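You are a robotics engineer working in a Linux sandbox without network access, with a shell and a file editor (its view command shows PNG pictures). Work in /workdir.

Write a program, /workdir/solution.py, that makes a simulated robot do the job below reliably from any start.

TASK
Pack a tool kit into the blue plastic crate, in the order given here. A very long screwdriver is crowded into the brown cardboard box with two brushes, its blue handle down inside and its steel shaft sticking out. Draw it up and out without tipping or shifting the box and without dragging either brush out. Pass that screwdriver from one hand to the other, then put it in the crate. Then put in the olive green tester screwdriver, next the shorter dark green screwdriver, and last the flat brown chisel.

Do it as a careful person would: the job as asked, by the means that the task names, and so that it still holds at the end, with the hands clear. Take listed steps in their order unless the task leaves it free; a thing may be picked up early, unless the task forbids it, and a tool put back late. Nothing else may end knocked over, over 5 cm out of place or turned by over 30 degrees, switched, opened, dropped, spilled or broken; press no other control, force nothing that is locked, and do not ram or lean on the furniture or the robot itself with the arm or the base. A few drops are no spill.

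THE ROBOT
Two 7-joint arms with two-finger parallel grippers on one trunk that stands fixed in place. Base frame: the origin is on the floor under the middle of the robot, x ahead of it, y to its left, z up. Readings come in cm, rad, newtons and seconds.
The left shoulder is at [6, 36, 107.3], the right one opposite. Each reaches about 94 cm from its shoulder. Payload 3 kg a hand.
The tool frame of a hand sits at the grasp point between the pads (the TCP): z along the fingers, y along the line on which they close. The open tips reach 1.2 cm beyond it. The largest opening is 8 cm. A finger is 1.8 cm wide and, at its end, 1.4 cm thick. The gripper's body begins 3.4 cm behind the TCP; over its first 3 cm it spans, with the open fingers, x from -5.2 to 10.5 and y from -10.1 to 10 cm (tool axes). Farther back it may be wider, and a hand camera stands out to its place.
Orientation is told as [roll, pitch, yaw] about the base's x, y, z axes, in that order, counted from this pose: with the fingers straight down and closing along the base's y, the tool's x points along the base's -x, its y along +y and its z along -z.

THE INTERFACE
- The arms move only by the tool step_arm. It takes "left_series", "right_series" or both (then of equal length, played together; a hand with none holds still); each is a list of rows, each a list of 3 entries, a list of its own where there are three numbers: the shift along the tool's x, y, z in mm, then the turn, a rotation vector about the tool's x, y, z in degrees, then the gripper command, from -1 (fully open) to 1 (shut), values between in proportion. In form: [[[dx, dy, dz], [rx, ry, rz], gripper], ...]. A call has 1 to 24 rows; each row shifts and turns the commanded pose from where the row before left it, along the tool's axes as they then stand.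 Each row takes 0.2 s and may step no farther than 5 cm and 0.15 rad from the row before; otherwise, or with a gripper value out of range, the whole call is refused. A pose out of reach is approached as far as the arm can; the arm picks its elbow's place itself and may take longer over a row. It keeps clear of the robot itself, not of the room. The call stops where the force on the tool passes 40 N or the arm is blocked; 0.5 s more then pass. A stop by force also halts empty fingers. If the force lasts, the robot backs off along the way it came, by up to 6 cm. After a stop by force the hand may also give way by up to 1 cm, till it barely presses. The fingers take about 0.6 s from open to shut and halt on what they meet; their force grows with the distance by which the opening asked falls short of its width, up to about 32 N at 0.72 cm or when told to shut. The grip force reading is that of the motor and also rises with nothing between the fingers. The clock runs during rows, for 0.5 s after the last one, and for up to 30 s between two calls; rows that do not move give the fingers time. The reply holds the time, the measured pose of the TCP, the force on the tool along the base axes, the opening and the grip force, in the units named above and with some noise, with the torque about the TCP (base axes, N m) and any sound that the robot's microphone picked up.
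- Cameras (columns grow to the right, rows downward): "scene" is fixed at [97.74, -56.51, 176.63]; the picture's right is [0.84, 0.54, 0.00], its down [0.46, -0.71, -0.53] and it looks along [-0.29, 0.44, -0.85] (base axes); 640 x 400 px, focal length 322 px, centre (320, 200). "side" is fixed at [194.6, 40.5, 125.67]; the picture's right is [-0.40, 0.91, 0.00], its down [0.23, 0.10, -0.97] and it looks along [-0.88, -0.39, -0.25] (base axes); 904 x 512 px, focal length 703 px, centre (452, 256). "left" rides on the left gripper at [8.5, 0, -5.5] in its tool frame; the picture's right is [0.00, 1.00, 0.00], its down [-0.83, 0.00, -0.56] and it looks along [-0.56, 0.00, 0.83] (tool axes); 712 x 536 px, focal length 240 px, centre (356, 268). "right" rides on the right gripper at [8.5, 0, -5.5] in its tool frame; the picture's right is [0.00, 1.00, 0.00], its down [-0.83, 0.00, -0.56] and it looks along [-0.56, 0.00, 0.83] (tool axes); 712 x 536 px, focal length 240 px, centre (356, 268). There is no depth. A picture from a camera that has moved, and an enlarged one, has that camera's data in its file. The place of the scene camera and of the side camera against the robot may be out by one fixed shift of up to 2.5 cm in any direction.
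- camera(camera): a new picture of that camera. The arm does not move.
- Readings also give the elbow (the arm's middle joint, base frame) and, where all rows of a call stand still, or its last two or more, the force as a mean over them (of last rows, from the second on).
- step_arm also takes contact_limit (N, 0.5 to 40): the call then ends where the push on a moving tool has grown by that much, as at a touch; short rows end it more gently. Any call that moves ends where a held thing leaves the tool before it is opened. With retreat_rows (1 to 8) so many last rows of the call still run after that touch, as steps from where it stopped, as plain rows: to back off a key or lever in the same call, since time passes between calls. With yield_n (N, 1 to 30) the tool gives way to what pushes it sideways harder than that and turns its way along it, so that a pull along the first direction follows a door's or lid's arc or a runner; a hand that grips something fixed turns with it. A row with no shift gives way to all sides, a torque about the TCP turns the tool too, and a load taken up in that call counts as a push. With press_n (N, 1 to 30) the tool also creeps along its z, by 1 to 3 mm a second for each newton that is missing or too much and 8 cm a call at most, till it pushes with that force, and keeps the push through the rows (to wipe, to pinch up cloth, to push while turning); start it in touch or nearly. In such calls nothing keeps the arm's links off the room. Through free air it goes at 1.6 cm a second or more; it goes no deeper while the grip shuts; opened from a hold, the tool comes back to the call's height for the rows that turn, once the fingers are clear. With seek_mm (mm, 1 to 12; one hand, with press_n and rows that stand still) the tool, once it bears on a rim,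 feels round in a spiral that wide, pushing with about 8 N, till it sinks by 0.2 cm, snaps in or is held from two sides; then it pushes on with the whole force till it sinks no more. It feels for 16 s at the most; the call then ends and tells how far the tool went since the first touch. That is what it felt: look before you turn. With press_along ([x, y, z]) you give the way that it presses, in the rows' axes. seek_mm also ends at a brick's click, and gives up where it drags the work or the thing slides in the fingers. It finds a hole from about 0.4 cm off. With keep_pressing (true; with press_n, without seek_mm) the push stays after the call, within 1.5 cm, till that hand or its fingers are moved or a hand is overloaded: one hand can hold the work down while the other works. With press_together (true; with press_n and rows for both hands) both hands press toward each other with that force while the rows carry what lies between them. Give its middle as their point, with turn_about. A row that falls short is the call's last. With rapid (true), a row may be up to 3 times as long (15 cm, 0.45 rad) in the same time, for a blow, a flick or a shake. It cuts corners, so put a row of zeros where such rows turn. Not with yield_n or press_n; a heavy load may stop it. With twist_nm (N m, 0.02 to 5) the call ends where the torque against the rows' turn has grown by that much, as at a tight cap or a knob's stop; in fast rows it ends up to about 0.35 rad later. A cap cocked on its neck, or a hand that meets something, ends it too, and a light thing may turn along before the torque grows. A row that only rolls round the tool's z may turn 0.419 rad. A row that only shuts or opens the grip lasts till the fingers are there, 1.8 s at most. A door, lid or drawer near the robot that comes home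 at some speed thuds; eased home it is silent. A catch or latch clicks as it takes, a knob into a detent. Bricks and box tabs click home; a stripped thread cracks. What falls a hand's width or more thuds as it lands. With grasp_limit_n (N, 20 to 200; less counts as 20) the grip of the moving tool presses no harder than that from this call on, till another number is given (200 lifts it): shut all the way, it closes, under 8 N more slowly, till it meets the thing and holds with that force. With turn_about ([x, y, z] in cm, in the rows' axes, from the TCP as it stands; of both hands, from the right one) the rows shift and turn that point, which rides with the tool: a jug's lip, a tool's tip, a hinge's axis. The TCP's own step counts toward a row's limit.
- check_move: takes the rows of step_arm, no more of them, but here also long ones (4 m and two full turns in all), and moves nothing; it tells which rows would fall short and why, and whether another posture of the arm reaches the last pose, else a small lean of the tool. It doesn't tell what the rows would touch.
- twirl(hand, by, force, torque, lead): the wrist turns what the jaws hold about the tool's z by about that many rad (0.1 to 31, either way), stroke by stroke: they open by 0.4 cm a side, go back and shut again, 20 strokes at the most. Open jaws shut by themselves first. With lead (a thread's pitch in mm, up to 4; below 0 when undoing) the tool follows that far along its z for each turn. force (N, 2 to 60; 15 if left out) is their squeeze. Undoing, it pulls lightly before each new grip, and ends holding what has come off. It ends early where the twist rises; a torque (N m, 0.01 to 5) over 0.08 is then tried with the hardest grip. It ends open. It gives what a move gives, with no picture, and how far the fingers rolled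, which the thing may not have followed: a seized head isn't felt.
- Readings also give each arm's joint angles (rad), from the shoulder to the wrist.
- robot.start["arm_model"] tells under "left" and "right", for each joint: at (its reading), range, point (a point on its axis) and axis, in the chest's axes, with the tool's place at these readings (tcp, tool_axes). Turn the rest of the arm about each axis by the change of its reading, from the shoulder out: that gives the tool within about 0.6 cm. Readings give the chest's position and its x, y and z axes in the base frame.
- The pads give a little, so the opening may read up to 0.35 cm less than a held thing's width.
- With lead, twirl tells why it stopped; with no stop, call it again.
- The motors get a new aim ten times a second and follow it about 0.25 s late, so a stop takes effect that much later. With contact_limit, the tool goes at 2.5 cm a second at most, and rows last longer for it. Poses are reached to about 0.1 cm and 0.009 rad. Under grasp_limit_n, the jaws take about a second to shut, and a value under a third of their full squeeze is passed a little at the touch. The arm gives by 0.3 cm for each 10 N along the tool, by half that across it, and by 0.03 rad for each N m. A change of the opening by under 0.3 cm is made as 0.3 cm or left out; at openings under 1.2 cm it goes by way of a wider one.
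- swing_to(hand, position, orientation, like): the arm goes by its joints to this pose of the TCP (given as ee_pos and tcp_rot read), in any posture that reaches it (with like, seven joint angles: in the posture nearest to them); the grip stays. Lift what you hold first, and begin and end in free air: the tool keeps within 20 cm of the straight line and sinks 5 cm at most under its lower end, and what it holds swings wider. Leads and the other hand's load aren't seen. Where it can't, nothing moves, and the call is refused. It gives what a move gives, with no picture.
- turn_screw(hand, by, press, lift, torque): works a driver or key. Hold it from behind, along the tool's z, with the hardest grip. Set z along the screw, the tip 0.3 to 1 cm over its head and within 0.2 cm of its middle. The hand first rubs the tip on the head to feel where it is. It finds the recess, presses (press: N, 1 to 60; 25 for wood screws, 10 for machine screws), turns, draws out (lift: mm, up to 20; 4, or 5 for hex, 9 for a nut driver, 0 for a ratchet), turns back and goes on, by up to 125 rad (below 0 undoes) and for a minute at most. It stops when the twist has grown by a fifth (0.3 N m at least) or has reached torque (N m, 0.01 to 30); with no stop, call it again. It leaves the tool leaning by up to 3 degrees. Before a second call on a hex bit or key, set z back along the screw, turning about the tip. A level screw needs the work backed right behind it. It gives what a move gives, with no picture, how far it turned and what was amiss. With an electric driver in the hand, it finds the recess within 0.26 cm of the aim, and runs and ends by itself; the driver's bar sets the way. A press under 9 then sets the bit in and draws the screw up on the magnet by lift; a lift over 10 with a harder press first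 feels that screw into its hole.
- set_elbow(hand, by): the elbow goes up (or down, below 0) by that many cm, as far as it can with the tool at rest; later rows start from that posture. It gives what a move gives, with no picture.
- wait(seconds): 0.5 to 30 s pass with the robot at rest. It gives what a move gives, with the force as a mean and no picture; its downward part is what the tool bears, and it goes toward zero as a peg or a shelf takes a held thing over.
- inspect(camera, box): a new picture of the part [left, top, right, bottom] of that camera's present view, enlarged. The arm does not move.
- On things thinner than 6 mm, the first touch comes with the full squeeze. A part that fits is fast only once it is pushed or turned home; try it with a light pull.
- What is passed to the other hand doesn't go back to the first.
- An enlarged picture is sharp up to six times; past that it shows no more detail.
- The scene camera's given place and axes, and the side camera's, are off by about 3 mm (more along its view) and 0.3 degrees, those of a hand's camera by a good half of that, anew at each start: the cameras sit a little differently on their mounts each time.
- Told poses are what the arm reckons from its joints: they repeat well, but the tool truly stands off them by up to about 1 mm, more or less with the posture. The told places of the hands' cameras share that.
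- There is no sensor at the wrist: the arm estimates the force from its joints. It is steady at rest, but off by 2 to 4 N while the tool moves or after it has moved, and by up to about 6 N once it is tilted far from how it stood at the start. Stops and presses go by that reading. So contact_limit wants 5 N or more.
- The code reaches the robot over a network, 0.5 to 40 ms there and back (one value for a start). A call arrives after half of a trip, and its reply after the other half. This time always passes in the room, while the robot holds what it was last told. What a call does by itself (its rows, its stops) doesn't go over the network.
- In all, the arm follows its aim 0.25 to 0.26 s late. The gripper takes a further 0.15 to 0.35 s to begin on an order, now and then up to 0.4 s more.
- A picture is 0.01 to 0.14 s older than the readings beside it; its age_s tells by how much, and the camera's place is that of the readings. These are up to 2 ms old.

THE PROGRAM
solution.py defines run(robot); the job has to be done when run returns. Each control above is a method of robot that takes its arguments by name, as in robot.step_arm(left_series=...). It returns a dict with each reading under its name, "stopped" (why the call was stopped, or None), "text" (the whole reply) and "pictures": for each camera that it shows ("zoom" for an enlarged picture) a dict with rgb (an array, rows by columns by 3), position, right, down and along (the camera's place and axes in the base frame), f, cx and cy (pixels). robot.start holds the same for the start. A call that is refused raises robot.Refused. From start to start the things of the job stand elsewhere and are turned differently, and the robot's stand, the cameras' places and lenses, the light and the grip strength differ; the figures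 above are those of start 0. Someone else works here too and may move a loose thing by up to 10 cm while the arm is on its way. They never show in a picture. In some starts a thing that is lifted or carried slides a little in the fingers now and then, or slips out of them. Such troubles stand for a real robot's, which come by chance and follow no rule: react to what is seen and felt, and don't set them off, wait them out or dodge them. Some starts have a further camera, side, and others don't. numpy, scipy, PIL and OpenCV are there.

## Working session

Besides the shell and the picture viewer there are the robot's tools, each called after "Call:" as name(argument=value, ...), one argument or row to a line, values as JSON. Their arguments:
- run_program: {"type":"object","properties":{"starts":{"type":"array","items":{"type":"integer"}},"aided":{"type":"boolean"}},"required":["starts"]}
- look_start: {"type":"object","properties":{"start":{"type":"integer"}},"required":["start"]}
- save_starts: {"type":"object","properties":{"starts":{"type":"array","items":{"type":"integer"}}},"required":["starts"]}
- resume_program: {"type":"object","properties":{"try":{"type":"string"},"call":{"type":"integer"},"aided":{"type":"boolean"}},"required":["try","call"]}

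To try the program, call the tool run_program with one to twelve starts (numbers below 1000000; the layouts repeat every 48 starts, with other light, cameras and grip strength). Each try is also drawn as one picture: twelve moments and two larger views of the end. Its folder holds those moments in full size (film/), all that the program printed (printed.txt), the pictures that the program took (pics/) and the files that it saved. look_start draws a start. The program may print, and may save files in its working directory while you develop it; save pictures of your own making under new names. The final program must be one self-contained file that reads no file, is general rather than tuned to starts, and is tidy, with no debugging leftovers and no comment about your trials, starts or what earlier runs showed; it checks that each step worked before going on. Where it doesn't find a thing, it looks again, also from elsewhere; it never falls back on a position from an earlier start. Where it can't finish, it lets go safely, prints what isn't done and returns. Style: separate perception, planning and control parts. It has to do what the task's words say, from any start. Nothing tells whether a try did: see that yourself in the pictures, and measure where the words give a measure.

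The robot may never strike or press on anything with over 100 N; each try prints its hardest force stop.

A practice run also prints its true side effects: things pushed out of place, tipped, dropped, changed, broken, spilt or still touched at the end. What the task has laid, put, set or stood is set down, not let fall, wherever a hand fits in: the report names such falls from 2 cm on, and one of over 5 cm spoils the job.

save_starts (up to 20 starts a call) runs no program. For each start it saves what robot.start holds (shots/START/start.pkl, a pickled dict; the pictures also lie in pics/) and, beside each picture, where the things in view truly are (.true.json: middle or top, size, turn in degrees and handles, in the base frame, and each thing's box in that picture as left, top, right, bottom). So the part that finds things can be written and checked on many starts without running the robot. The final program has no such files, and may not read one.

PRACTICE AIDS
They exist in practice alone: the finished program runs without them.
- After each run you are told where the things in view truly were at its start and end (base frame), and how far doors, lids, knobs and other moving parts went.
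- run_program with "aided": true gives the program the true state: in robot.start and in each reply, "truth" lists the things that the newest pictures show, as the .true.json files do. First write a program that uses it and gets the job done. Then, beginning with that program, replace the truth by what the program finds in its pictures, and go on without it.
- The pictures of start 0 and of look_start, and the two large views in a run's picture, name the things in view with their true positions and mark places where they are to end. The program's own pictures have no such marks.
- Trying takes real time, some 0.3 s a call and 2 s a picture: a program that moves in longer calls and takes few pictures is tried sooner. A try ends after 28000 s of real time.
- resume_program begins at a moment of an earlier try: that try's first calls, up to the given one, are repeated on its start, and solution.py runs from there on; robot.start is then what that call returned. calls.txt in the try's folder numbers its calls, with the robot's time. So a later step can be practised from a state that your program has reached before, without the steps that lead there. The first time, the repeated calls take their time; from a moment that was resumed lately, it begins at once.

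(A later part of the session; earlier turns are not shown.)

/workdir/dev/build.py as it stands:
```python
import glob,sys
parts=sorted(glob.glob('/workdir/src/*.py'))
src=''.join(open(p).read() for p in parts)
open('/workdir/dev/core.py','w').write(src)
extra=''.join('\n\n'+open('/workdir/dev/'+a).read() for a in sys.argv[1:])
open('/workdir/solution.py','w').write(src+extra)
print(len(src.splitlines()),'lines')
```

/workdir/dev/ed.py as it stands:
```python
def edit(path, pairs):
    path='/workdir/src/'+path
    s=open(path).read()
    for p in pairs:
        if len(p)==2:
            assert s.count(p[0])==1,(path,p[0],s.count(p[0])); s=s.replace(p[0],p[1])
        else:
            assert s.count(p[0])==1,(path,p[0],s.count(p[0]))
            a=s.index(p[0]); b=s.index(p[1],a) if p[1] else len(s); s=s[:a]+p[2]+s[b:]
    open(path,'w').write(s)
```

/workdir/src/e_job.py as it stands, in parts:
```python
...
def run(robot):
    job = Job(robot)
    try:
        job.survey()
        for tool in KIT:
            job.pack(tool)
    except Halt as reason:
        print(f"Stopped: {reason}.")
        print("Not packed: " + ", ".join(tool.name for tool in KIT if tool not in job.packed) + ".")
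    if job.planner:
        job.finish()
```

Call:
run_program(
  starts=[139,187,212,210,228,90,232,74,80,82,58,83],
  aided=true,
)

```text
start 139: the program ran to its end; ended at 506 s after 221 calls; force stops 0; side effects: none; picture: runs/037_start139/film.png
truly, at the start (base frame, cm): screwdriver middle [71.7, -25.6, 76.1], turned -90.0 degrees; resale crate top [74.7, 21.8, 76.2], turned -87.0 degrees; tester screwdriver middle [51.7, -2.9, 75.7], turned 53.0 degrees; screwdriver middle [61.6, -11.5, 75.8], turned -11.0 degrees; cold chisel middle [55.3, -30.9, 75.5], turned 10.0 degrees; box middle [83.3, -17.9, 82.5], turned 53.0 degrees; plastic crate middle [74.7, 21.8, 83.5], turned -87.0 degrees; hand brush middle [79.7, -22.7, 89.4], turned 52.0 degrees; wire brush middle [76.9, -19.0, 86.1], turned 50.0 degrees
truly, at the end (base frame, cm): screwdriver middle [75.5, 22.0, 77.2], turned 62.0 degrees; resale crate top [74.7, 21.8, 76.2], turned -88.0 degrees; tester screwdriver middle [69.7, 30.7, 76.9], turned 131.0 degrees; screwdriver middle [78.7, 14.7, 76.9], turned 57.0 degrees; cold chisel middle [75.1, 33.6, 76.7], turned -87.0 degrees; box middle [83.3, -17.9, 82.5], turned 53.0 degrees
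t234 The long screwdriver is in the crate.
t263 Setback: a move was stopped: stopped in row 11 (left hand): the held thing left the tool; the commanded pose is now the measured one.
t312 The tester screwdriver is in the crate.
t366 The short screwdriver is in the crate.
t400 Setback: a move was stopped: stopped in row 6 (left hand): the held thing left the tool; the commanded pose is now the measured one.
t439 Setback: a move was stopped: stopped in row 11 (left hand): the held thing left the tool; the commanded pose is now the measured one.
t500 The chisel is in the crate.

start 187: the program ran to its end; ended at 371 s after 143 calls; force stops 0; side effects: none; picture: runs/037_start187/film.png
truly, at the start (base frame, cm): screwdriver middle [71.7, -25.6, 76.1], turned -90.0 degrees; resale crate top [74.7, 21.8, 76.2], turned -88.0 degrees; tester screwdriver middle [51.7, -2.9, 75.7], turned 53.0 degrees; screwdriver middle [61.6, -11.5, 75.8], turned -11.0 degrees; cold chisel middle [55.3, -30.9, 75.5], turned 10.0 degrees; box middle [83.3, -17.9, 82.5], turned 52.0 degrees; plastic crate middle [74.7, 21.8, 83.5], turned -88.0 degrees; hand brush middle [79.6, -22.7, 89.4], turned 52.0 degrees
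truly, at the end (base frame, cm): screwdriver middle [75.3, 22.2, 77.2], turned 61.0 degrees; resale crate top [74.7, 21.8, 76.2], turned -88.0 degrees; tester screwdriver middle [80.1, 16.2, 76.9], turned 47.0 degrees; screwdriver middle [71.1, 27.6, 76.9], turned 22.0 degrees; cold chisel middle [69.5, 21.5, 76.7], turned -139.0 degrees; box middle [83.3, -17.9, 82.5], turned 52.0 degrees
t197 The long screwdriver is in the crate.
t251 The tester screwdriver is in the crate.
t302 The short screwdriver is in the crate.
t365 The chisel is in the crate.

start 212: the program ran to its end; ended at 367 s after 149 calls; force stops 0; side effects: none; picture: runs/037_start212/film.png
truly, at the start (base frame, cm): screwdriver middle [71.7, -30.6, 76.1], turned -90.0 degrees; resale crate top [70.0, 30.7, 76.2], turned -178.0 degrees; tester screwdriver middle [58.6, 0.6, 75.7], turned -142.0 degrees; screwdriver middle [50.2, -15.9, 75.8], turned 136.0 degrees; cold chisel middle [47.3, -37.9, 75.5], turned -77.0 degrees; box middle [83.7, -26.5, 82.5], turned 101.0 degrees
truly, at the end (base frame, cm): screwdriver middle [70.4, 31.9, 77.2], turned 33.0 degrees; resale crate top [70.0, 30.7, 76.2], turned -178.0 degrees; tester screwdriver middle [74.5, 25.9, 76.9], turned -130.0 degrees; screwdriver middle [61.1, 35.8, 76.9], turned 130.0 degrees; cold chisel middle [69.0, 25.0, 76.7], turned -116.0 degrees; box middle [83.7, -26.5, 82.5], turned 101.0 degrees
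t162 The long screwdriver is in the crate.
t181 Setback: the tester screwdriver no longer lies by the fingers.
t234 The tester screwdriver is in the crate.
t284 The short screwdriver is in the crate.
t360 The chisel is in the crate.

start 210: the program ran to its end; ended at 467 s after 168 calls; force stops 0; side effects: none; picture: runs/037_start210/film.png
truly, at the start (base frame, cm): screwdriver middle [81.9, -30.3, 76.0], turned -86.0 degrees; resale crate top [85.9, 23.6, 76.2], turned 162.0 degrees; tester screwdriver middle [64.3, -17.1, 75.7], turned -4.0 degrees; screwdriver middle [66.9, -11.1, 75.8], turned 171.0 degrees; cold chisel middle [59.4, -25.0, 75.5], turned 164.0 degrees; box middle [93.0, -16.1, 82.5], turned 49.0 degrees
truly, at the end (base frame, cm): screwdriver middle [86.4, 24.7, 77.2], turned 12.0 degrees; resale crate top [85.9, 23.6, 76.2], turned 162.0 degrees; tester screwdriver middle [81.8, 31.0, 76.9], turned 34.0 degrees; screwdriver middle [84.8, 16.9, 76.9], turned -76.0 degrees; cold chisel middle [85.3, 29.4, 76.7], turned -150.0 degrees; box middle [93.0, -16.1, 82.5], turned 49.0 degrees
t190 Setback: a move was stopped: stopped in row 10 (right hand): the held thing left the tool; the commanded pose is now the measured one.
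t299 The long screwdriver is in the crate.
t354 The tester screwdriver is in the crate.
t409 The short screwdriver is in the crate.
t460 The chisel is in the crate.

start 228: the program ran to its end; ended at 442 s after 177 calls; force stops 0; side effects: none; picture: runs/037_start228/film.png
truly, at the start (base frame, cm): screwdriver middle [76.0, -22.4, 76.0], turned -83.0 degrees; resale crate top [81.5, 28.0, 76.2], turned -178.0 degrees; tester screwdriver middle [58.4, 6.0, 75.7], turned -31.0 degrees; screwdriver middle [53.9, -1.9, 75.8], turned 180.0 degrees; cold chisel middle [52.6, -22.8, 75.5], turned 178.0 degrees; box middle [84.0, -9.0, 82.5], turned 77.0 degrees; hand brush middle [82.8, -14.6, 89.2], turned 77.0 degrees
truly, at the end (base frame, cm): screwdriver middle [80.5, 31.0, 77.2], turned 26.0 degrees; resale crate top [81.5, 28.0, 76.2], turned -178.0 degrees; tester screwdriver middle [89.4, 26.8, 76.9], turned -6.0 degrees; screwdriver middle [78.4, 21.5, 76.9], turned -119.0 degrees; cold chisel middle [74.0, 34.1, 76.7], turned -118.0 degrees; box middle [84.0, -9.0, 82.5], turned 77.0 degrees
t212 The long screwdriver is in the crate.
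t239 Setback: the left hand lost what it held.
t302 The tester screwdriver is in the crate.
t350 The short screwdriver is in the crate.
t374 Setback: a move was stopped: stopped in row 5 (left hand): the held thing left the tool; the commanded pose is now the measured one.
t436 The chisel is in the crate.

start 90: the program ran to its end; ended at 354 s after 138 calls; force stops 0; side effects: none; picture: runs/037_start90/film.png
truly, at the start (base frame, cm): screwdriver middle [76.7, -25.6, 76.1], turned -90.0 degrees; resale crate top [84.3, 22.4, 76.2], turned -179.0 degrees; tester screwdriver middle [69.5, 2.7, 75.7], turned -9.0 degrees; screwdriver middle [57.4, -5.2, 75.8], turned -95.0 degrees; cold chisel middle [49.1, -30.0, 75.5], turned -87.0 degrees; box middle [100.7, -29.0, 82.5], turned 174.0 degrees
truly, at the end (base frame, cm): screwdriver middle [85.2, 19.7, 77.2], turned -28.0 degrees; resale crate top [84.3, 22.4, 76.2], turned -179.0 degrees; tester screwdriver middle [89.0, 27.8, 76.9], turned 46.0 degrees; screwdriver middle [76.3, 16.2, 76.9], turned -121.0 degrees; cold chisel middle [82.4, 29.6, 76.7], turned 64.0 degrees; box middle [100.7, -29.0, 82.5], turned 174.0 degrees
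t132 The long screwdriver is in the crate.
t244 The tester screwdriver is in the crate.
t291 The short screwdriver is in the crate.
t347 The chisel is in the crate.

start 232: the program ran to its end; ended at 592 s after 215 calls; force stops 0; side effects: none; picture: runs/037_start232/film.png
truly, at the start (base frame, cm): screwdriver middle [76.7, -20.6, 76.1], turned -90.0 degrees; resale crate top [77.0, 28.0, 76.2], turned 0.0 degrees; tester screwdriver middle [54.3, 23.3, 75.7], turned 94.0 degrees; screwdriver middle [67.1, -1.1, 75.8], turned -169.0 degrees; cold chisel middle [61.7, -9.3, 75.5], turned 112.0 degrees; box middle [87.1, 4.1, 82.5], turned -177.0 degrees
truly, at the end (base frame, cm): screwdriver middle [78.2, 31.5, 77.2], turned 24.0 degrees; resale crate top [77.5, 28.0, 76.2], turned 0.0 degrees; tester screwdriver middle [81.0, 27.3, 76.9], turned -179.0 degrees; screwdriver middle [74.6, 23.3, 76.9], turned 111.0 degrees; cold chisel middle [69.7, 34.1, 76.7], turned -116.0 degrees; box middle [87.1, 4.1, 82.5], turned -177.0 degrees
t140 The long screwdriver is in the crate.
t365 Setback: a move was stopped: stopped in row 8 (right hand): the held thing left the tool; the commanded pose is now the measured one.
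t429 The tester screwdriver is in the crate.
t482 The short screwdriver is in the crate.
t499 Setback: the left hand closed to 1.3 cm, not to 2.1 cm.
t526 Setback: a move was stopped: stopped in row 12 (left hand): the held thing left the tool; the commanded pose is now the measured one.
t585 The chisel is in the crate.

start 74: the program ran to its end; ended at 367 s after 151 calls; force stops 0; side effects: none; picture: runs/037_start74/film.png
truly, at the start (base frame, cm): screwdriver middle [74.0, -27.0, 76.0], turned -86.0 degrees; resale crate top [75.8, 26.4, 76.2], turned -1.0 degrees; tester screwdriver middle [61.1, -2.4, 75.7], turned -164.0 degrees; screwdriver middle [64.6, -13.1, 75.8], turned -55.0 degrees; cold chisel middle [50.9, -28.9, 75.5], turned 93.0 degrees; box middle [81.5, -2.8, 82.6], turned -120.0 degrees
truly, at the end (base frame, cm): screwdriver middle [76.4, 27.3, 77.2], turned 31.0 degrees; resale crate top [75.8, 26.4, 76.2], turned -1.0 degrees; tester screwdriver middle [84.9, 26.1, 76.9], turned -143.0 degrees; screwdriver middle [78.7, 20.5, 76.9], turned -59.0 degrees; cold chisel middle [67.8, 29.7, 76.7], turned 45.0 degrees; box middle [81.6, -2.6, 82.6], turned -121.0 degrees
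t173 The long screwdriver is in the crate.
t200 Setback: the tester screwdriver no longer lies by the fingers.
t262 The tester screwdriver is in the crate.
t311 The short screwdriver is in the crate.
t361 The chisel is in the crate.

start 80: the program ran to its end; ended at 308 s after 124 calls; force stops 0; side effects: none; picture: runs/037_start80/film.png
truly, at the start (base frame, cm): screwdriver middle [79.5, -25.3, 76.0], turned -80.0 degrees; resale crate top [84.4, 29.5, 76.2], turned -4.0 degrees; tester screwdriver middle [60.8, 9.7, 75.7], turned 6.0 degrees; screwdriver middle [71.1, -4.9, 75.8], turned 79.0 degrees; cold chisel middle [58.3, -10.2, 75.5], turned -20.0 degrees; box middle [89.0, -8.3, 82.5], turned -138.0 degrees; hand brush middle [93.5, -4.2, 89.4], turned -138.0 degrees; wire brush middle [95.4, -8.4, 86.1], turned -139.0 degrees
truly, at the end (base frame, cm): screwdriver middle [85.1, 32.7, 77.2], turned 21.0 degrees; resale crate top [84.4, 29.5, 76.2], turned -4.0 degrees; tester screwdriver middle [87.0, 27.8, 76.9], turned 42.0 degrees; screwdriver middle [74.8, 36.1, 76.9], turned 126.0 degrees; cold chisel middle [78.3, 24.0, 76.7], turned 44.0 degrees; box middle [89.0, -8.3, 82.5], turned -138.0 degrees
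t139 The long screwdriver is in the crate.
t196 The tester screwdriver is in the crate.
t250 The short screwdriver is in the crate.
t302 The chisel is in the crate.

start 82: the program ran to its end; ended at 342 s after 143 calls; force stops 0; side effects: none; picture: runs/037_start82/film.png
truly, at the start (base frame, cm): screwdriver middle [65.7, -29.3, 76.0], turned -78.0 degrees; resale crate top [77.8, 31.5, 76.2], turned 167.0 degrees; tester screwdriver middle [55.0, -13.7, 75.7], turned -2.0 degrees; screwdriver middle [57.6, -8.4, 75.7], turned 157.0 degrees; cold chisel middle [50.4, -21.4, 75.5], turned 49.0 degrees; box middle [80.3, -13.9, 82.5], turned -57.0 degrees; hand brush middle [77.0, -8.8, 89.4], turned -57.0 degrees
truly, at the end (base frame, cm): screwdriver middle [78.6, 34.3, 77.2], turned 11.0 degrees; resale crate top [77.8, 31.5, 76.2], turned 167.0 degrees; tester screwdriver middle [86.3, 30.0, 76.9], turned 27.0 degrees; screwdriver middle [76.7, 26.7, 76.9], turned 70.0 degrees; cold chisel middle [73.1, 39.7, 76.7], turned 48.0 degrees; box middle [80.3, -13.9, 82.5], turned -57.0 degrees
t172 The long screwdriver is in the crate.
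t230 The tester screwdriver is in the crate.
t281 The short screwdriver is in the crate.
t336 The chisel is in the crate.

start 58: the program ran to its end; ended at 304 s after 126 calls; force stops 0; side effects: none; picture: runs/037_start58/film.png
truly, at the start (base frame, cm): screwdriver middle [76.7, -25.6, 76.1], turned -90.0 degrees; resale crate top [77.0, 23.0, 76.2], turned 0.0 degrees; tester screwdriver middle [50.6, 6.0, 75.7], turned -81.0 degrees; screwdriver middle [50.9, -11.8, 75.8], turned -62.0 degrees; cold chisel middle [61.5, -4.2, 75.5], turned -123.0 degrees; box middle [87.6, -3.3, 82.5], turned -22.0 degrees; hand brush middle [82.0, -1.1, 89.4], turned -22.0 degrees; plastic crate middle [77.0, 23.0, 83.5], turned 0.0 degrees
truly, at the end (base frame, cm): screwdriver middle [77.4, 20.5, 77.2], turned -25.0 degrees; resale crate top [77.0, 23.0, 76.2], turned 0.0 degrees; tester screwdriver middle [78.4, 26.4, 76.9], turned -51.0 degrees; screwdriver middle [70.9, 16.7, 76.9], turned -64.0 degrees; cold chisel middle [85.6, 26.4, 76.7], turned 135.0 degrees; box middle [87.6, -3.3, 82.5], turned -22.0 degrees
t141 The long screwdriver is in the crate.
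t200 The tester screwdriver is in the crate.
t247 The short screwdriver is in the crate.
t300 The chisel is in the crate.

start 83: the program ran to its end; ended at 366 s after 146 calls; force stops 0; side effects: none; picture: runs/037_start83/film.png
truly, at the start (base frame, cm): screwdriver middle [81.7, -25.6, 76.1], turned -90.0 degrees; resale crate top [82.0, 23.0, 76.2], turned 0.0 degrees; tester screwdriver middle [70.3, 1.8, 75.7], turned -167.0 degrees; screwdriver middle [70.5, -5.9, 75.8], turned -176.0 degrees; cold chisel middle [60.3, -19.8, 75.5], turned 83.0 degrees; box middle [92.6, -5.1, 82.6], turned -77.0 degrees; hand brush middle [91.3, 0.9, 89.9], turned -77.0 degrees; plastic crate middle [82.0, 23.0, 83.5], turned 0.0 degrees
truly, at the end (base frame, cm): screwdriver middle [82.0, 25.9, 77.2], turned 24.0 degrees; resale crate top [82.0, 23.0, 76.2], turned 0.0 degrees; tester screwdriver middle [85.0, 21.6, 76.9], turned 75.0 degrees; screwdriver middle [81.0, 17.0, 76.9], turned -64.0 degrees; cold chisel middle [75.2, 16.2, 76.7], turned 75.0 degrees; box middle [92.6, -5.1, 82.6], turned -77.0 degrees
t184 The long screwdriver is in the crate.
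t252 The tester screwdriver is in the crate.
t313 The short screwdriver is in the crate.
t361 The chisel is in the crate.
```

```bash
cd /workdir; cat > /tmp/e.py <<'EOF'
from ed import edit
edit('e_job.py',[('    except Halt as reason:\n','    except (Halt, Setback) as reason:\n')])
EOF
dev/py /tmp/e.py; python3 dev/build.py; python3 -c "import ast;ast.parse(open('solution.py').read())"; grep -n -i -E "open\(|pickle|truth|debug|trial|layout|runs/" solution.py; tail -15 solution.py; timeout 200 python3 dev/fake.py 9; md5sum solution.py
```

```text
2346 lines
776:    trials = np.random.default_rng(0).normal(0, 0.45, (1500, len(freedoms)))
789:            tried = np.vstack([best, best + trials * spread])
            with suppress(Setback):
                self.park(hand)


def run(robot):
    job = Job(robot)
    try:
        job.survey()
        for tool in KIT:
            job.pack(tool)
    except (Halt, Setback) as reason:
        print(f"Stopped: {reason}.")
        print("Not packed: " + ", ".join(tool.name for tool in KIT if tool not in job.packed) + ".")
    if job.planner:
        job.finish()
  9 ok   falls 0.3 0.2 0.3 0.2 hand 2.1 arm 0.9 load 1.8 other 2.3 reach 1.8 shoves 0 grasps 5 t214 cpu19
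00732371f0ad37a4f4436d4b0a135524  solution.py
```

Call:
run_program(
  starts=[1001,1002,1003,1004,1005,1006,1007,1008,1009,1010,1011,1012],
)

```text
start 1001: the program ran to its end; ended at 303 s after 126 calls; force stops 0; side effects: none; picture: runs/038_start1001/film.png
truly, at the start (base frame, cm): screwdriver middle [71.7, -25.6, 76.1], turned -90.0 degrees; resale crate top [75.7, 29.8, 76.2], turned -41.0 degrees; tester screwdriver middle [46.0, 9.8, 75.7], turned 71.0 degrees; screwdriver middle [51.6, -14.5, 75.8], turned -123.0 degrees; cold chisel middle [50.7, -33.3, 75.5], turned 121.0 degrees; box middle [95.9, -12.2, 82.5], turned 72.0 degrees; hand brush middle [94.0, -18.0, 89.4], turned 72.0 degrees
truly, at the end (base frame, cm): screwdriver middle [77.9, 31.8, 77.2], turned -12.0 degrees; resale crate top [75.7, 29.8, 76.2], turned -41.0 degrees; tester screwdriver middle [74.4, 25.1, 76.8], turned 178.0 degrees; screwdriver middle [72.5, 26.7, 76.9], turned -121.0 degrees; cold chisel middle [75.7, 38.9, 76.7], turned -160.0 degrees; box middle [95.9, -12.2, 82.5], turned 72.0 degrees
The long screwdriver is in the crate.
The tester screwdriver is in the crate.
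The short screwdriver is in the crate.
The chisel is in the crate.

start 1002: the program ran to its end; ended at 391 s after 159 calls; force stops 0; side effects: none; picture: runs/038_start1002/film.png
truly, at the start (base frame, cm): screwdriver middle [76.7, -25.6, 76.1], turned -90.0 degrees; resale crate top [84.3, 22.4, 76.2], turned -179.0 degrees; tester screwdriver middle [69.5, 2.7, 75.7], turned -9.0 degrees; screwdriver middle [57.4, -5.2, 75.8], turned -95.0 degrees; cold chisel middle [49.1, -30.0, 75.5], turned -87.0 degrees; box middle [100.7, -29.0, 82.5], turned 174.0 degrees
truly, at the end (base frame, cm): screwdriver middle [84.3, 21.7, 77.2], turned -31.0 degrees; resale crate top [84.3, 22.4, 76.2], turned -179.0 degrees; tester screwdriver middle [78.0, 16.7, 76.9], turned -46.0 degrees; screwdriver middle [83.0, 16.5, 76.9], turned -75.0 degrees; cold chisel middle [85.8, 26.8, 76.7], turned -45.0 degrees; box middle [100.7, -29.0, 82.5], turned 174.0 degrees
The long screwdriver is in the crate.
The tester screwdriver is in the crate.
The short screwdriver is in the crate.
Setback: a move was stopped: stopped in row 7 (left hand): the held thing left the tool; the commanded pose is now the measured one.
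The chisel is in the crate.

start 1003: the program ran to its end; ended at 357 s after 141 calls; force stops 0; side effects: none; picture: runs/038_start1003/film.png
truly, at the start (base frame, cm): screwdriver middle [71.7, -25.6, 76.1], turned -90.0 degrees; resale crate top [74.7, 21.8, 76.2], turned -87.0 degrees; tester screwdriver middle [51.7, -2.9, 75.7], turned 53.0 degrees; screwdriver middle [61.6, -11.5, 75.8], turned -11.0 degrees; cold chisel middle [55.3, -30.9, 75.5], turned 10.0 degrees; box middle [83.3, -17.9, 82.5], turned 53.0 degrees; hand brush middle [79.7, -22.7, 89.4], turned 52.0 degrees; wire brush middle [76.9, -19.0, 86.1], turned 50.0 degrees; plastic crate middle [74.7, 21.8, 83.5], turned -87.0 degrees
truly, at the end (base frame, cm): screwdriver middle [76.1, 21.9, 77.2], turned 62.0 degrees; resale crate top [74.7, 21.8, 76.2], turned -87.0 degrees; tester screwdriver middle [74.4, 30.4, 76.9], turned 54.0 degrees; screwdriver middle [70.8, 22.7, 76.9], turned 24.0 degrees; cold chisel middle [77.2, 11.8, 76.7], turned -128.0 degrees; box middle [83.3, -17.9, 82.5], turned 53.0 degrees
The long screwdriver is in the crate.
The tester screwdriver is in the crate.
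The short screwdriver is in the crate.
The chisel is in the crate.

start 1004: the program ran to its end; ended at 411 s after 161 calls; force stops 0; side effects: none; picture: runs/038_start1004/film.png
truly, at the start (base frame, cm): screwdriver middle [83.1, -31.1, 76.0], turned -101.0 degrees; resale crate top [96.2, 25.9, 76.2], turned -11.0 degrees; tester screwdriver middle [73.6, -4.7, 75.7], turned 165.0 degrees; screwdriver middle [79.2, -14.7, 75.7], turned -10.0 degrees; cold chisel middle [58.2, -27.5, 75.5], turned -66.0 degrees; box middle [108.6, -19.4, 82.5], turned 18.0 degrees
truly, at the end (base frame, cm): screwdriver middle [98.1, 29.4, 77.2], turned 16.0 degrees; resale crate top [96.2, 25.9, 76.2], turned -11.0 degrees; tester screwdriver middle [87.9, 31.7, 76.9], turned -1.0 degrees; screwdriver middle [86.7, 34.5, 76.9], turned 14.0 degrees; cold chisel middle [85.1, 28.7, 76.7], turned -161.0 degrees; box middle [108.6, -19.4, 82.5], turned 18.0 degrees
The long screwdriver is in the crate.
The tester screwdriver is in the crate.
The short screwdriver is in the crate.
The chisel is in the crate.

start 1005: the program ran to its end; ended at 360 s after 155 calls; force stops 0; side effects: none; picture: runs/038_start1005/film.png
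truly, at the start (base frame, cm): screwdriver middle [71.7, -20.6, 76.1], turned -90.0 degrees; resale crate top [70.4, 35.3, 76.2], turned -97.0 degrees; tester screwdriver middle [52.8, 8.4, 75.7], turned -24.0 degrees; screwdriver middle [57.4, -7.0, 75.8], turned -53.0 degrees; cold chisel middle [55.9, -21.5, 75.5], turned 21.0 degrees; box middle [89.9, -6.8, 82.5], turned 89.0 degrees; plastic crate middle [70.4, 35.3, 83.5], turned -97.0 degrees
truly, at the end (base frame, cm): screwdriver middle [70.7, 34.7, 77.2], turned -63.0 degrees; resale crate top [70.4, 35.3, 76.2], turned -97.0 degrees; tester screwdriver middle [66.3, 30.5, 76.9], turned -42.0 degrees; screwdriver middle [74.9, 44.4, 76.9], turned 39.0 degrees; cold chisel middle [76.9, 36.2, 76.7], turned 151.0 degrees; box middle [89.9, -6.8, 82.5], turned 89.0 degrees
Setback: the right hand lost what it held.
The long screwdriver is in the crate.
The tester screwdriver is in the crate.
The short screwdriver is in the crate.
The chisel is in the crate.

start 1006: the program ran to its end; ended at 351 s after 141 calls; force stops 0; side effects: none; picture: runs/038_start1006/film.png
truly, at the start (base frame, cm): screwdriver middle [76.7, -30.6, 76.1], turned -90.0 degrees; resale crate top [80.4, 22.1, 76.2], turned -6.0 degrees; tester screwdriver middle [51.7, 6.9, 75.7], turned -135.0 degrees; screwdriver middle [60.9, -7.6, 75.8], turned 61.0 degrees; cold chisel middle [53.4, -20.8, 75.5], turned 63.0 degrees; box middle [103.6, -22.5, 82.5], turned 88.0 degrees; plastic crate middle [80.4, 22.1, 83.5], turned -6.0 degrees
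truly, at the end (base frame, cm): screwdriver middle [81.4, 24.6, 77.2], turned 18.0 degrees; resale crate top [80.4, 22.1, 76.2], turned -6.0 degrees; tester screwdriver middle [82.0, 18.2, 76.9], turned -140.0 degrees; screwdriver middle [78.7, 20.4, 76.9], turned 45.0 degrees; cold chisel middle [74.1, 28.7, 76.7], turned -122.0 degrees; box middle [103.6, -22.5, 82.5], turned 88.0 degrees
Setback: a move was stopped: stopped in row 6 (right hand): the held thing left the tool; the commanded pose is now the measured one.
The long screwdriver is in the crate.
The tester screwdriver is in the crate.
The short screwdriver is in the crate.
The chisel is in the crate.

start 1007: the program ran to its end; ended at 384 s after 166 calls; force stops 0; side effects: none; picture: runs/038_start1007/film.png
truly, at the start (base frame, cm): screwdriver middle [76.7, -25.6, 76.1], turned -90.0 degrees; resale crate top [69.3, 29.3, 76.2], turned -117.0 degrees; tester screwdriver middle [69.6, -2.5, 75.7], turned -78.0 degrees; screwdriver middle [60.6, -8.7, 75.8], turned 18.0 degrees; cold chisel middle [53.1, -23.5, 75.5], turned 69.0 degrees; box middle [96.6, -25.6, 82.5], turned -23.0 degrees; plastic crate middle [69.3, 29.3, 83.5], turned -117.0 degrees; hand brush middle [91.0, -23.2, 89.4], turned -23.0 degrees
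truly, at the end (base frame, cm): screwdriver middle [71.3, 27.9, 77.2], turned -92.0 degrees; resale crate top [69.3, 29.3, 76.2], turned -117.0 degrees; tester screwdriver middle [65.0, 23.5, 76.9], turned -65.0 degrees; screwdriver middle [65.7, 34.1, 76.9], turned 109.0 degrees; cold chisel middle [77.6, 31.3, 76.7], turned 126.0 degrees; box middle [96.6, -25.6, 82.5], turned -23.0 degrees
The long screwdriver is in the crate.
The tester screwdriver is in the crate.
Setback: a move was stopped: stopped in row 9 (left hand): the held thing left the tool; the commanded pose is now the measured one.
Setback: a move was stopped: stopped in row 6 (left hand): the held thing left the tool; the commanded pose is now the measured one.
The short screwdriver is in the crate.
The chisel is in the crate.

start 1008: the program ran to its end; ended at 383 s after 157 calls; force stops 0; side effects: none; picture: runs/038_start1008/film.png
truly, at the start (base frame, cm): screwdriver middle [81.7, -30.6, 76.1], turned -90.0 degrees; resale crate top [90.3, 24.7, 76.2], turned -166.0 degrees; tester screwdriver middle [71.6, -8.6, 75.7], turned 43.0 degrees; screwdriver middle [58.2, -15.2, 75.8], turned 177.0 degrees; cold chisel middle [58.2, -36.9, 75.5], turned 118.0 degrees; box middle [103.4, -27.0, 82.5], turned 36.0 degrees; plastic crate middle [90.3, 24.7, 83.5], turned -166.0 degrees
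truly, at the end (base frame, cm): screwdriver middle [90.2, 26.2, 77.2], turned 43.0 degrees; resale crate top [90.3, 24.7, 76.2], turned -166.0 degrees; tester screwdriver middle [81.4, 25.7, 76.9], turned 39.0 degrees; screwdriver middle [82.2, 23.0, 76.9], turned -127.0 degrees; cold chisel middle [82.8, 28.9, 77.4], turned -94.0 degrees; box middle [103.4, -27.0, 82.5], turned 36.0 degrees
The long screwdriver is in the crate.
The tester screwdriver is in the crate.
The short screwdriver is in the crate.
The chisel is in the crate.

start 1009: the program ran to its end; ended at 300 s after 125 calls; force stops 0; side effects: none; picture: runs/038_start1009/film.png
truly, at the start (base frame, cm): screwdriver middle [81.7, -25.6, 76.1], turned -90.0 degrees; resale crate top [70.7, 31.3, 76.2], turned -93.0 degrees; tester screwdriver middle [60.5, -1.9, 75.7], turned 63.0 degrees; screwdriver middle [69.9, -10.0, 75.8], turned -54.0 degrees; cold chisel middle [61.5, -22.2, 75.5], turned 96.0 degrees; box middle [107.6, -15.4, 82.5], turned -113.0 degrees; plastic crate middle [70.7, 31.3, 83.5], turned -93.0 degrees
truly, at the end (base frame, cm): screwdriver middle [73.2, 32.6, 77.2], turned 58.0 degrees; resale crate top [70.7, 31.3, 76.2], turned -93.0 degrees; tester screwdriver middle [70.4, 39.4, 76.9], turned 44.0 degrees; screwdriver middle [76.4, 22.3, 76.9], turned -39.0 degrees; cold chisel middle [63.8, 29.4, 76.7], turned 20.0 degrees; box middle [107.6, -15.4, 82.5], turned -113.0 degrees
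The long screwdriver is in the crate.
The tester screwdriver is in the crate.
The short screwdriver is in the crate.
The chisel is in the crate.

start 1010: the program ran to its end; ended at 305 s after 125 calls; force stops 0; side effects: none; picture: runs/038_start1010/film.png
truly, at the start (base frame, cm): screwdriver middle [81.7, -20.6, 76.1], turned -90.0 degrees; resale crate top [90.4, 33.0, 76.2], turned -107.0 degrees; tester screwdriver middle [55.1, 18.2, 75.7], turned 87.0 degrees; screwdriver middle [70.9, -7.2, 75.8], turned 179.0 degrees; cold chisel middle [60.9, 5.2, 75.5], turned -58.0 degrees; box middle [109.1, -11.8, 82.5], turned -72.0 degrees
truly, at the end (base frame, cm): screwdriver middle [90.4, 31.5, 77.2], turned 36.0 degrees; resale crate top [90.4, 33.0, 76.2], turned -107.0 degrees; tester screwdriver middle [88.3, 37.0, 76.9], turned 4.0 degrees; screwdriver middle [87.7, 32.5, 77.3], turned 4.0 degrees; cold chisel middle [87.1, 41.6, 76.7], turned -177.0 degrees; box middle [109.1, -11.8, 82.5], turned -72.0 degrees
The long screwdriver is in the crate.
The tester screwdriver is in the crate.
The short screwdriver is in the crate.
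The chisel is in the crate.

start 1011: the program ran to its end; ended at 483 s after 193 calls; force stops 0; side effects: cold chisel was let fall 3 cm into its place; picture: runs/038_start1011/film.png
truly, at the start (base frame, cm): screwdriver middle [80.4, -31.0, 76.0], turned -71.0 degrees; resale crate top [96.7, 28.0, 76.2], turned -174.0 degrees; tester screwdriver middle [58.7, 4.7, 75.7], turned -178.0 degrees; screwdriver middle [71.1, -10.0, 75.8], turned 165.0 degrees; cold chisel middle [61.5, -35.5, 75.5], turned -127.0 degrees; box middle [89.8, -8.7, 82.5], turned -122.0 degrees
truly, at the end (base frame, cm): screwdriver middle [97.8, 30.5, 77.2], turned 28.0 degrees; resale crate top [96.9, 28.0, 76.2], turned -174.0 degrees; tester screwdriver middle [85.8, 30.2, 76.9], turned -157.0 degrees; screwdriver middle [82.2, 35.8, 76.9], turned -145.0 degrees; cold chisel middle [88.2, 28.5, 76.7], turned -162.0 degrees; box middle [89.8, -8.7, 82.5], turned -122.0 degrees
The long screwdriver is in the crate.
The tester screwdriver is in the crate.
The short screwdriver is in the crate.
Setback: the chisel no longer lies by the fingers.
The chisel is in the crate.

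start 1012: the program ran to its end; ended at 346 s after 142 calls; force stops 0; side effects: none; picture: runs/038_start1012/film.png
truly, at the start (base frame, cm): screwdriver middle [76.7, -30.6, 76.1], turned -90.0 degrees; resale crate top [86.3, 27.3, 76.2], turned -178.0 degrees; tester screwdriver middle [58.5, -9.0, 75.7], turned -168.0 degrees; screwdriver middle [66.5, -15.1, 75.8], turned -162.0 degrees; cold chisel middle [55.6, -28.5, 75.5], turned -117.0 degrees; box middle [84.7, -1.0, 82.7], turned -66.0 degrees; hand brush middle [82.2, 4.6, 89.6], turned -66.0 degrees
truly, at the end (base frame, cm): screwdriver middle [86.7, 25.8, 77.2], turned 31.0 degrees; resale crate top [86.3, 27.3, 76.2], turned -178.0 degrees; tester screwdriver middle [77.7, 28.0, 76.9], turned -130.0 degrees; screwdriver middle [84.4, 28.1, 76.9], turned -118.0 degrees; cold chisel middle [80.9, 26.4, 77.3], turned -146.0 degrees; box middle [84.8, -0.9, 82.7], turned -67.0 degrees
The long screwdriver is in the crate.
The tester screwdriver is in the crate.
The short screwdriver is in the crate.
Setback: a move was stopped: stopped in row 10 (left hand): the held thing left the tool; the commanded pose is now the measured one.
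The chisel is in the crate.
```

View /workdir/runs/038_start1011/film.png

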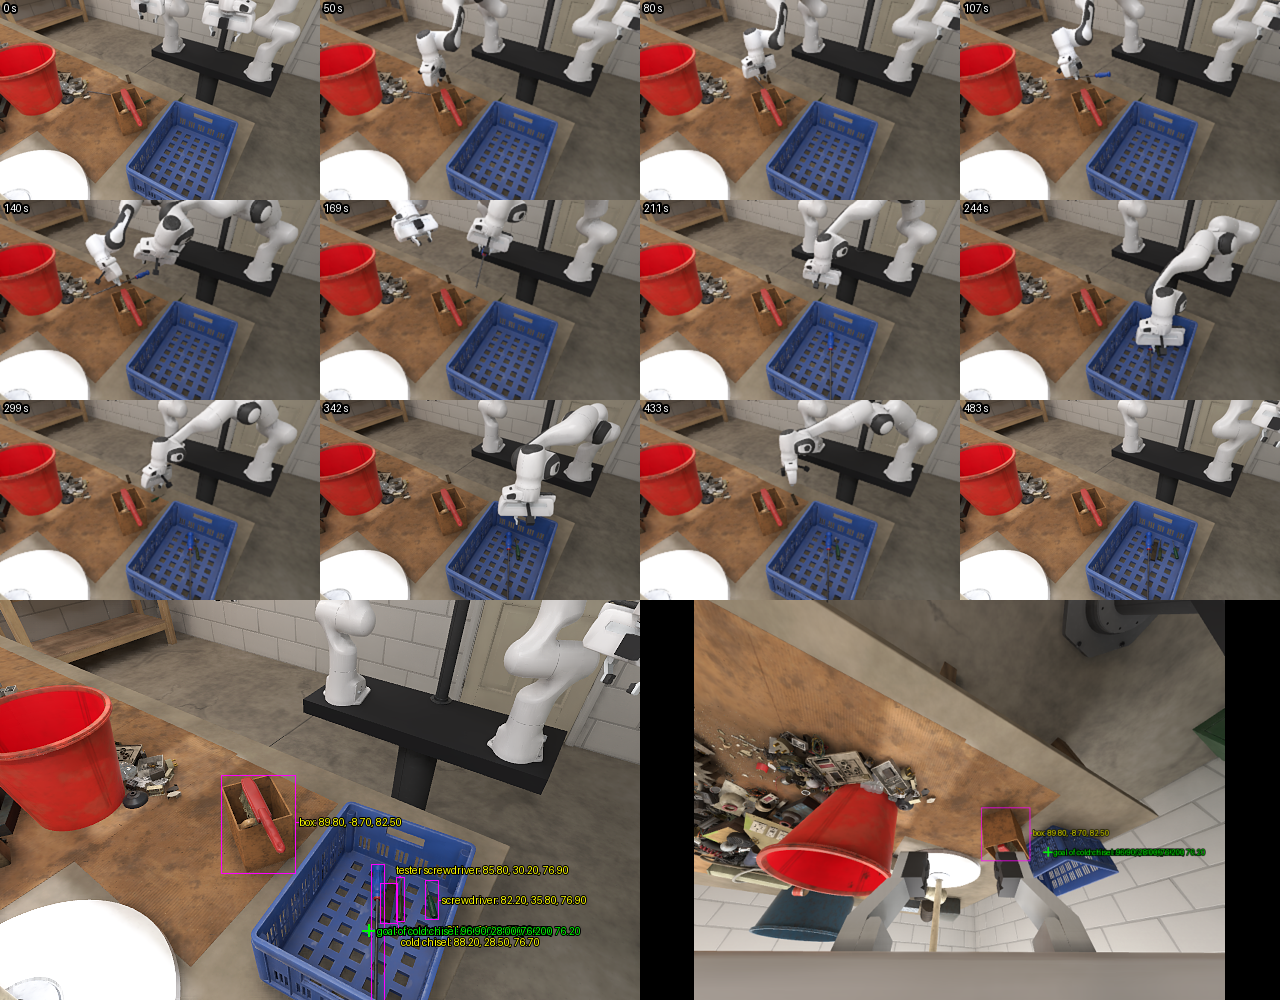

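```bash
cd /workdir; cp solution.py dev/solution_038.py; tail -22 runs/038_start1011/calls.txt | cut -c1-200; timeout 400 python3 dev/fake.py 3 5 21 27 31 33 44 0 | cut -c1-150
```

```text
172 437.4 s step_arm
173 437.4 s camera
174 438.4 s step_arm
175 442.3 s step_arm
176 445.5 s step_arm
177 446.4 s step_arm
178 446.4 s camera
179 448.1 s step_arm
180 448.8 s step_arm
181 450.7 s step_arm
182 450.8 s camera
183 455.6 s step_arm
184 458.3 s step_arm
185 458.3 s camera
186 466.1 s step_arm
187 467.3 s step_arm
188 468.4 s step_arm
189 475.9 s step_arm
190 475.9 s camera
191 476.4 s camera
192 479.8 s step_arm
193 483.1 s step_arm
  3 ok   falls 0.9 1.7 1.6 2.2 hand 0.3 arm 0.4 load 0.9 other 3.8 reach 1.0 shoves 0 grasps 7 t282 cpu34
  5 ok   falls 1.3 0.2 1.5 1.8 hand 0.8 arm 0.9 load 1.2 other 4.3 reach 1.1 shoves 0 grasps 6 t238 cpu27
 21 ok   falls 0.5 0.1 1.5 1.5 hand 0.5 arm 0.4 load 0.8 other 2.5 reach 1.6 shoves 0 grasps 6 t256 cpu29
 27 ok   falls 2.1 1.3 1.4 1.5 hand 0.9 arm 0.3 load 1.0 other 9.1 reach 1.1 shoves 0 grasps 6 t255 cpu30
 31 ok   falls 2.1 1.0 1.5 1.3 hand 0.3 arm 0.3 load 0.8 other 3.1 reach 0.4 shoves 0 grasps 6 t257 cpu27
 33 ok   falls 1.4 1.5 1.3 1.5 hand 0.7 arm 0.6 load 1.0 other 3.6 reach 0.9 shoves 0 grasps 6 t234 cpu31
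 44 ok   falls 1.3 2.0 1.4 1.6 hand 0.8 arm 0.9 load 1.0 other 2.6 reach 1.2 shoves 0 grasps 7 t251 cpu36
  0 ok   falls 0.5 0.1 0.5 1.4 hand 1.5 arm 1.5 load 1.6 other 2.8 reach 1.8 shoves 0 grasps 7 t285 cpu44
```

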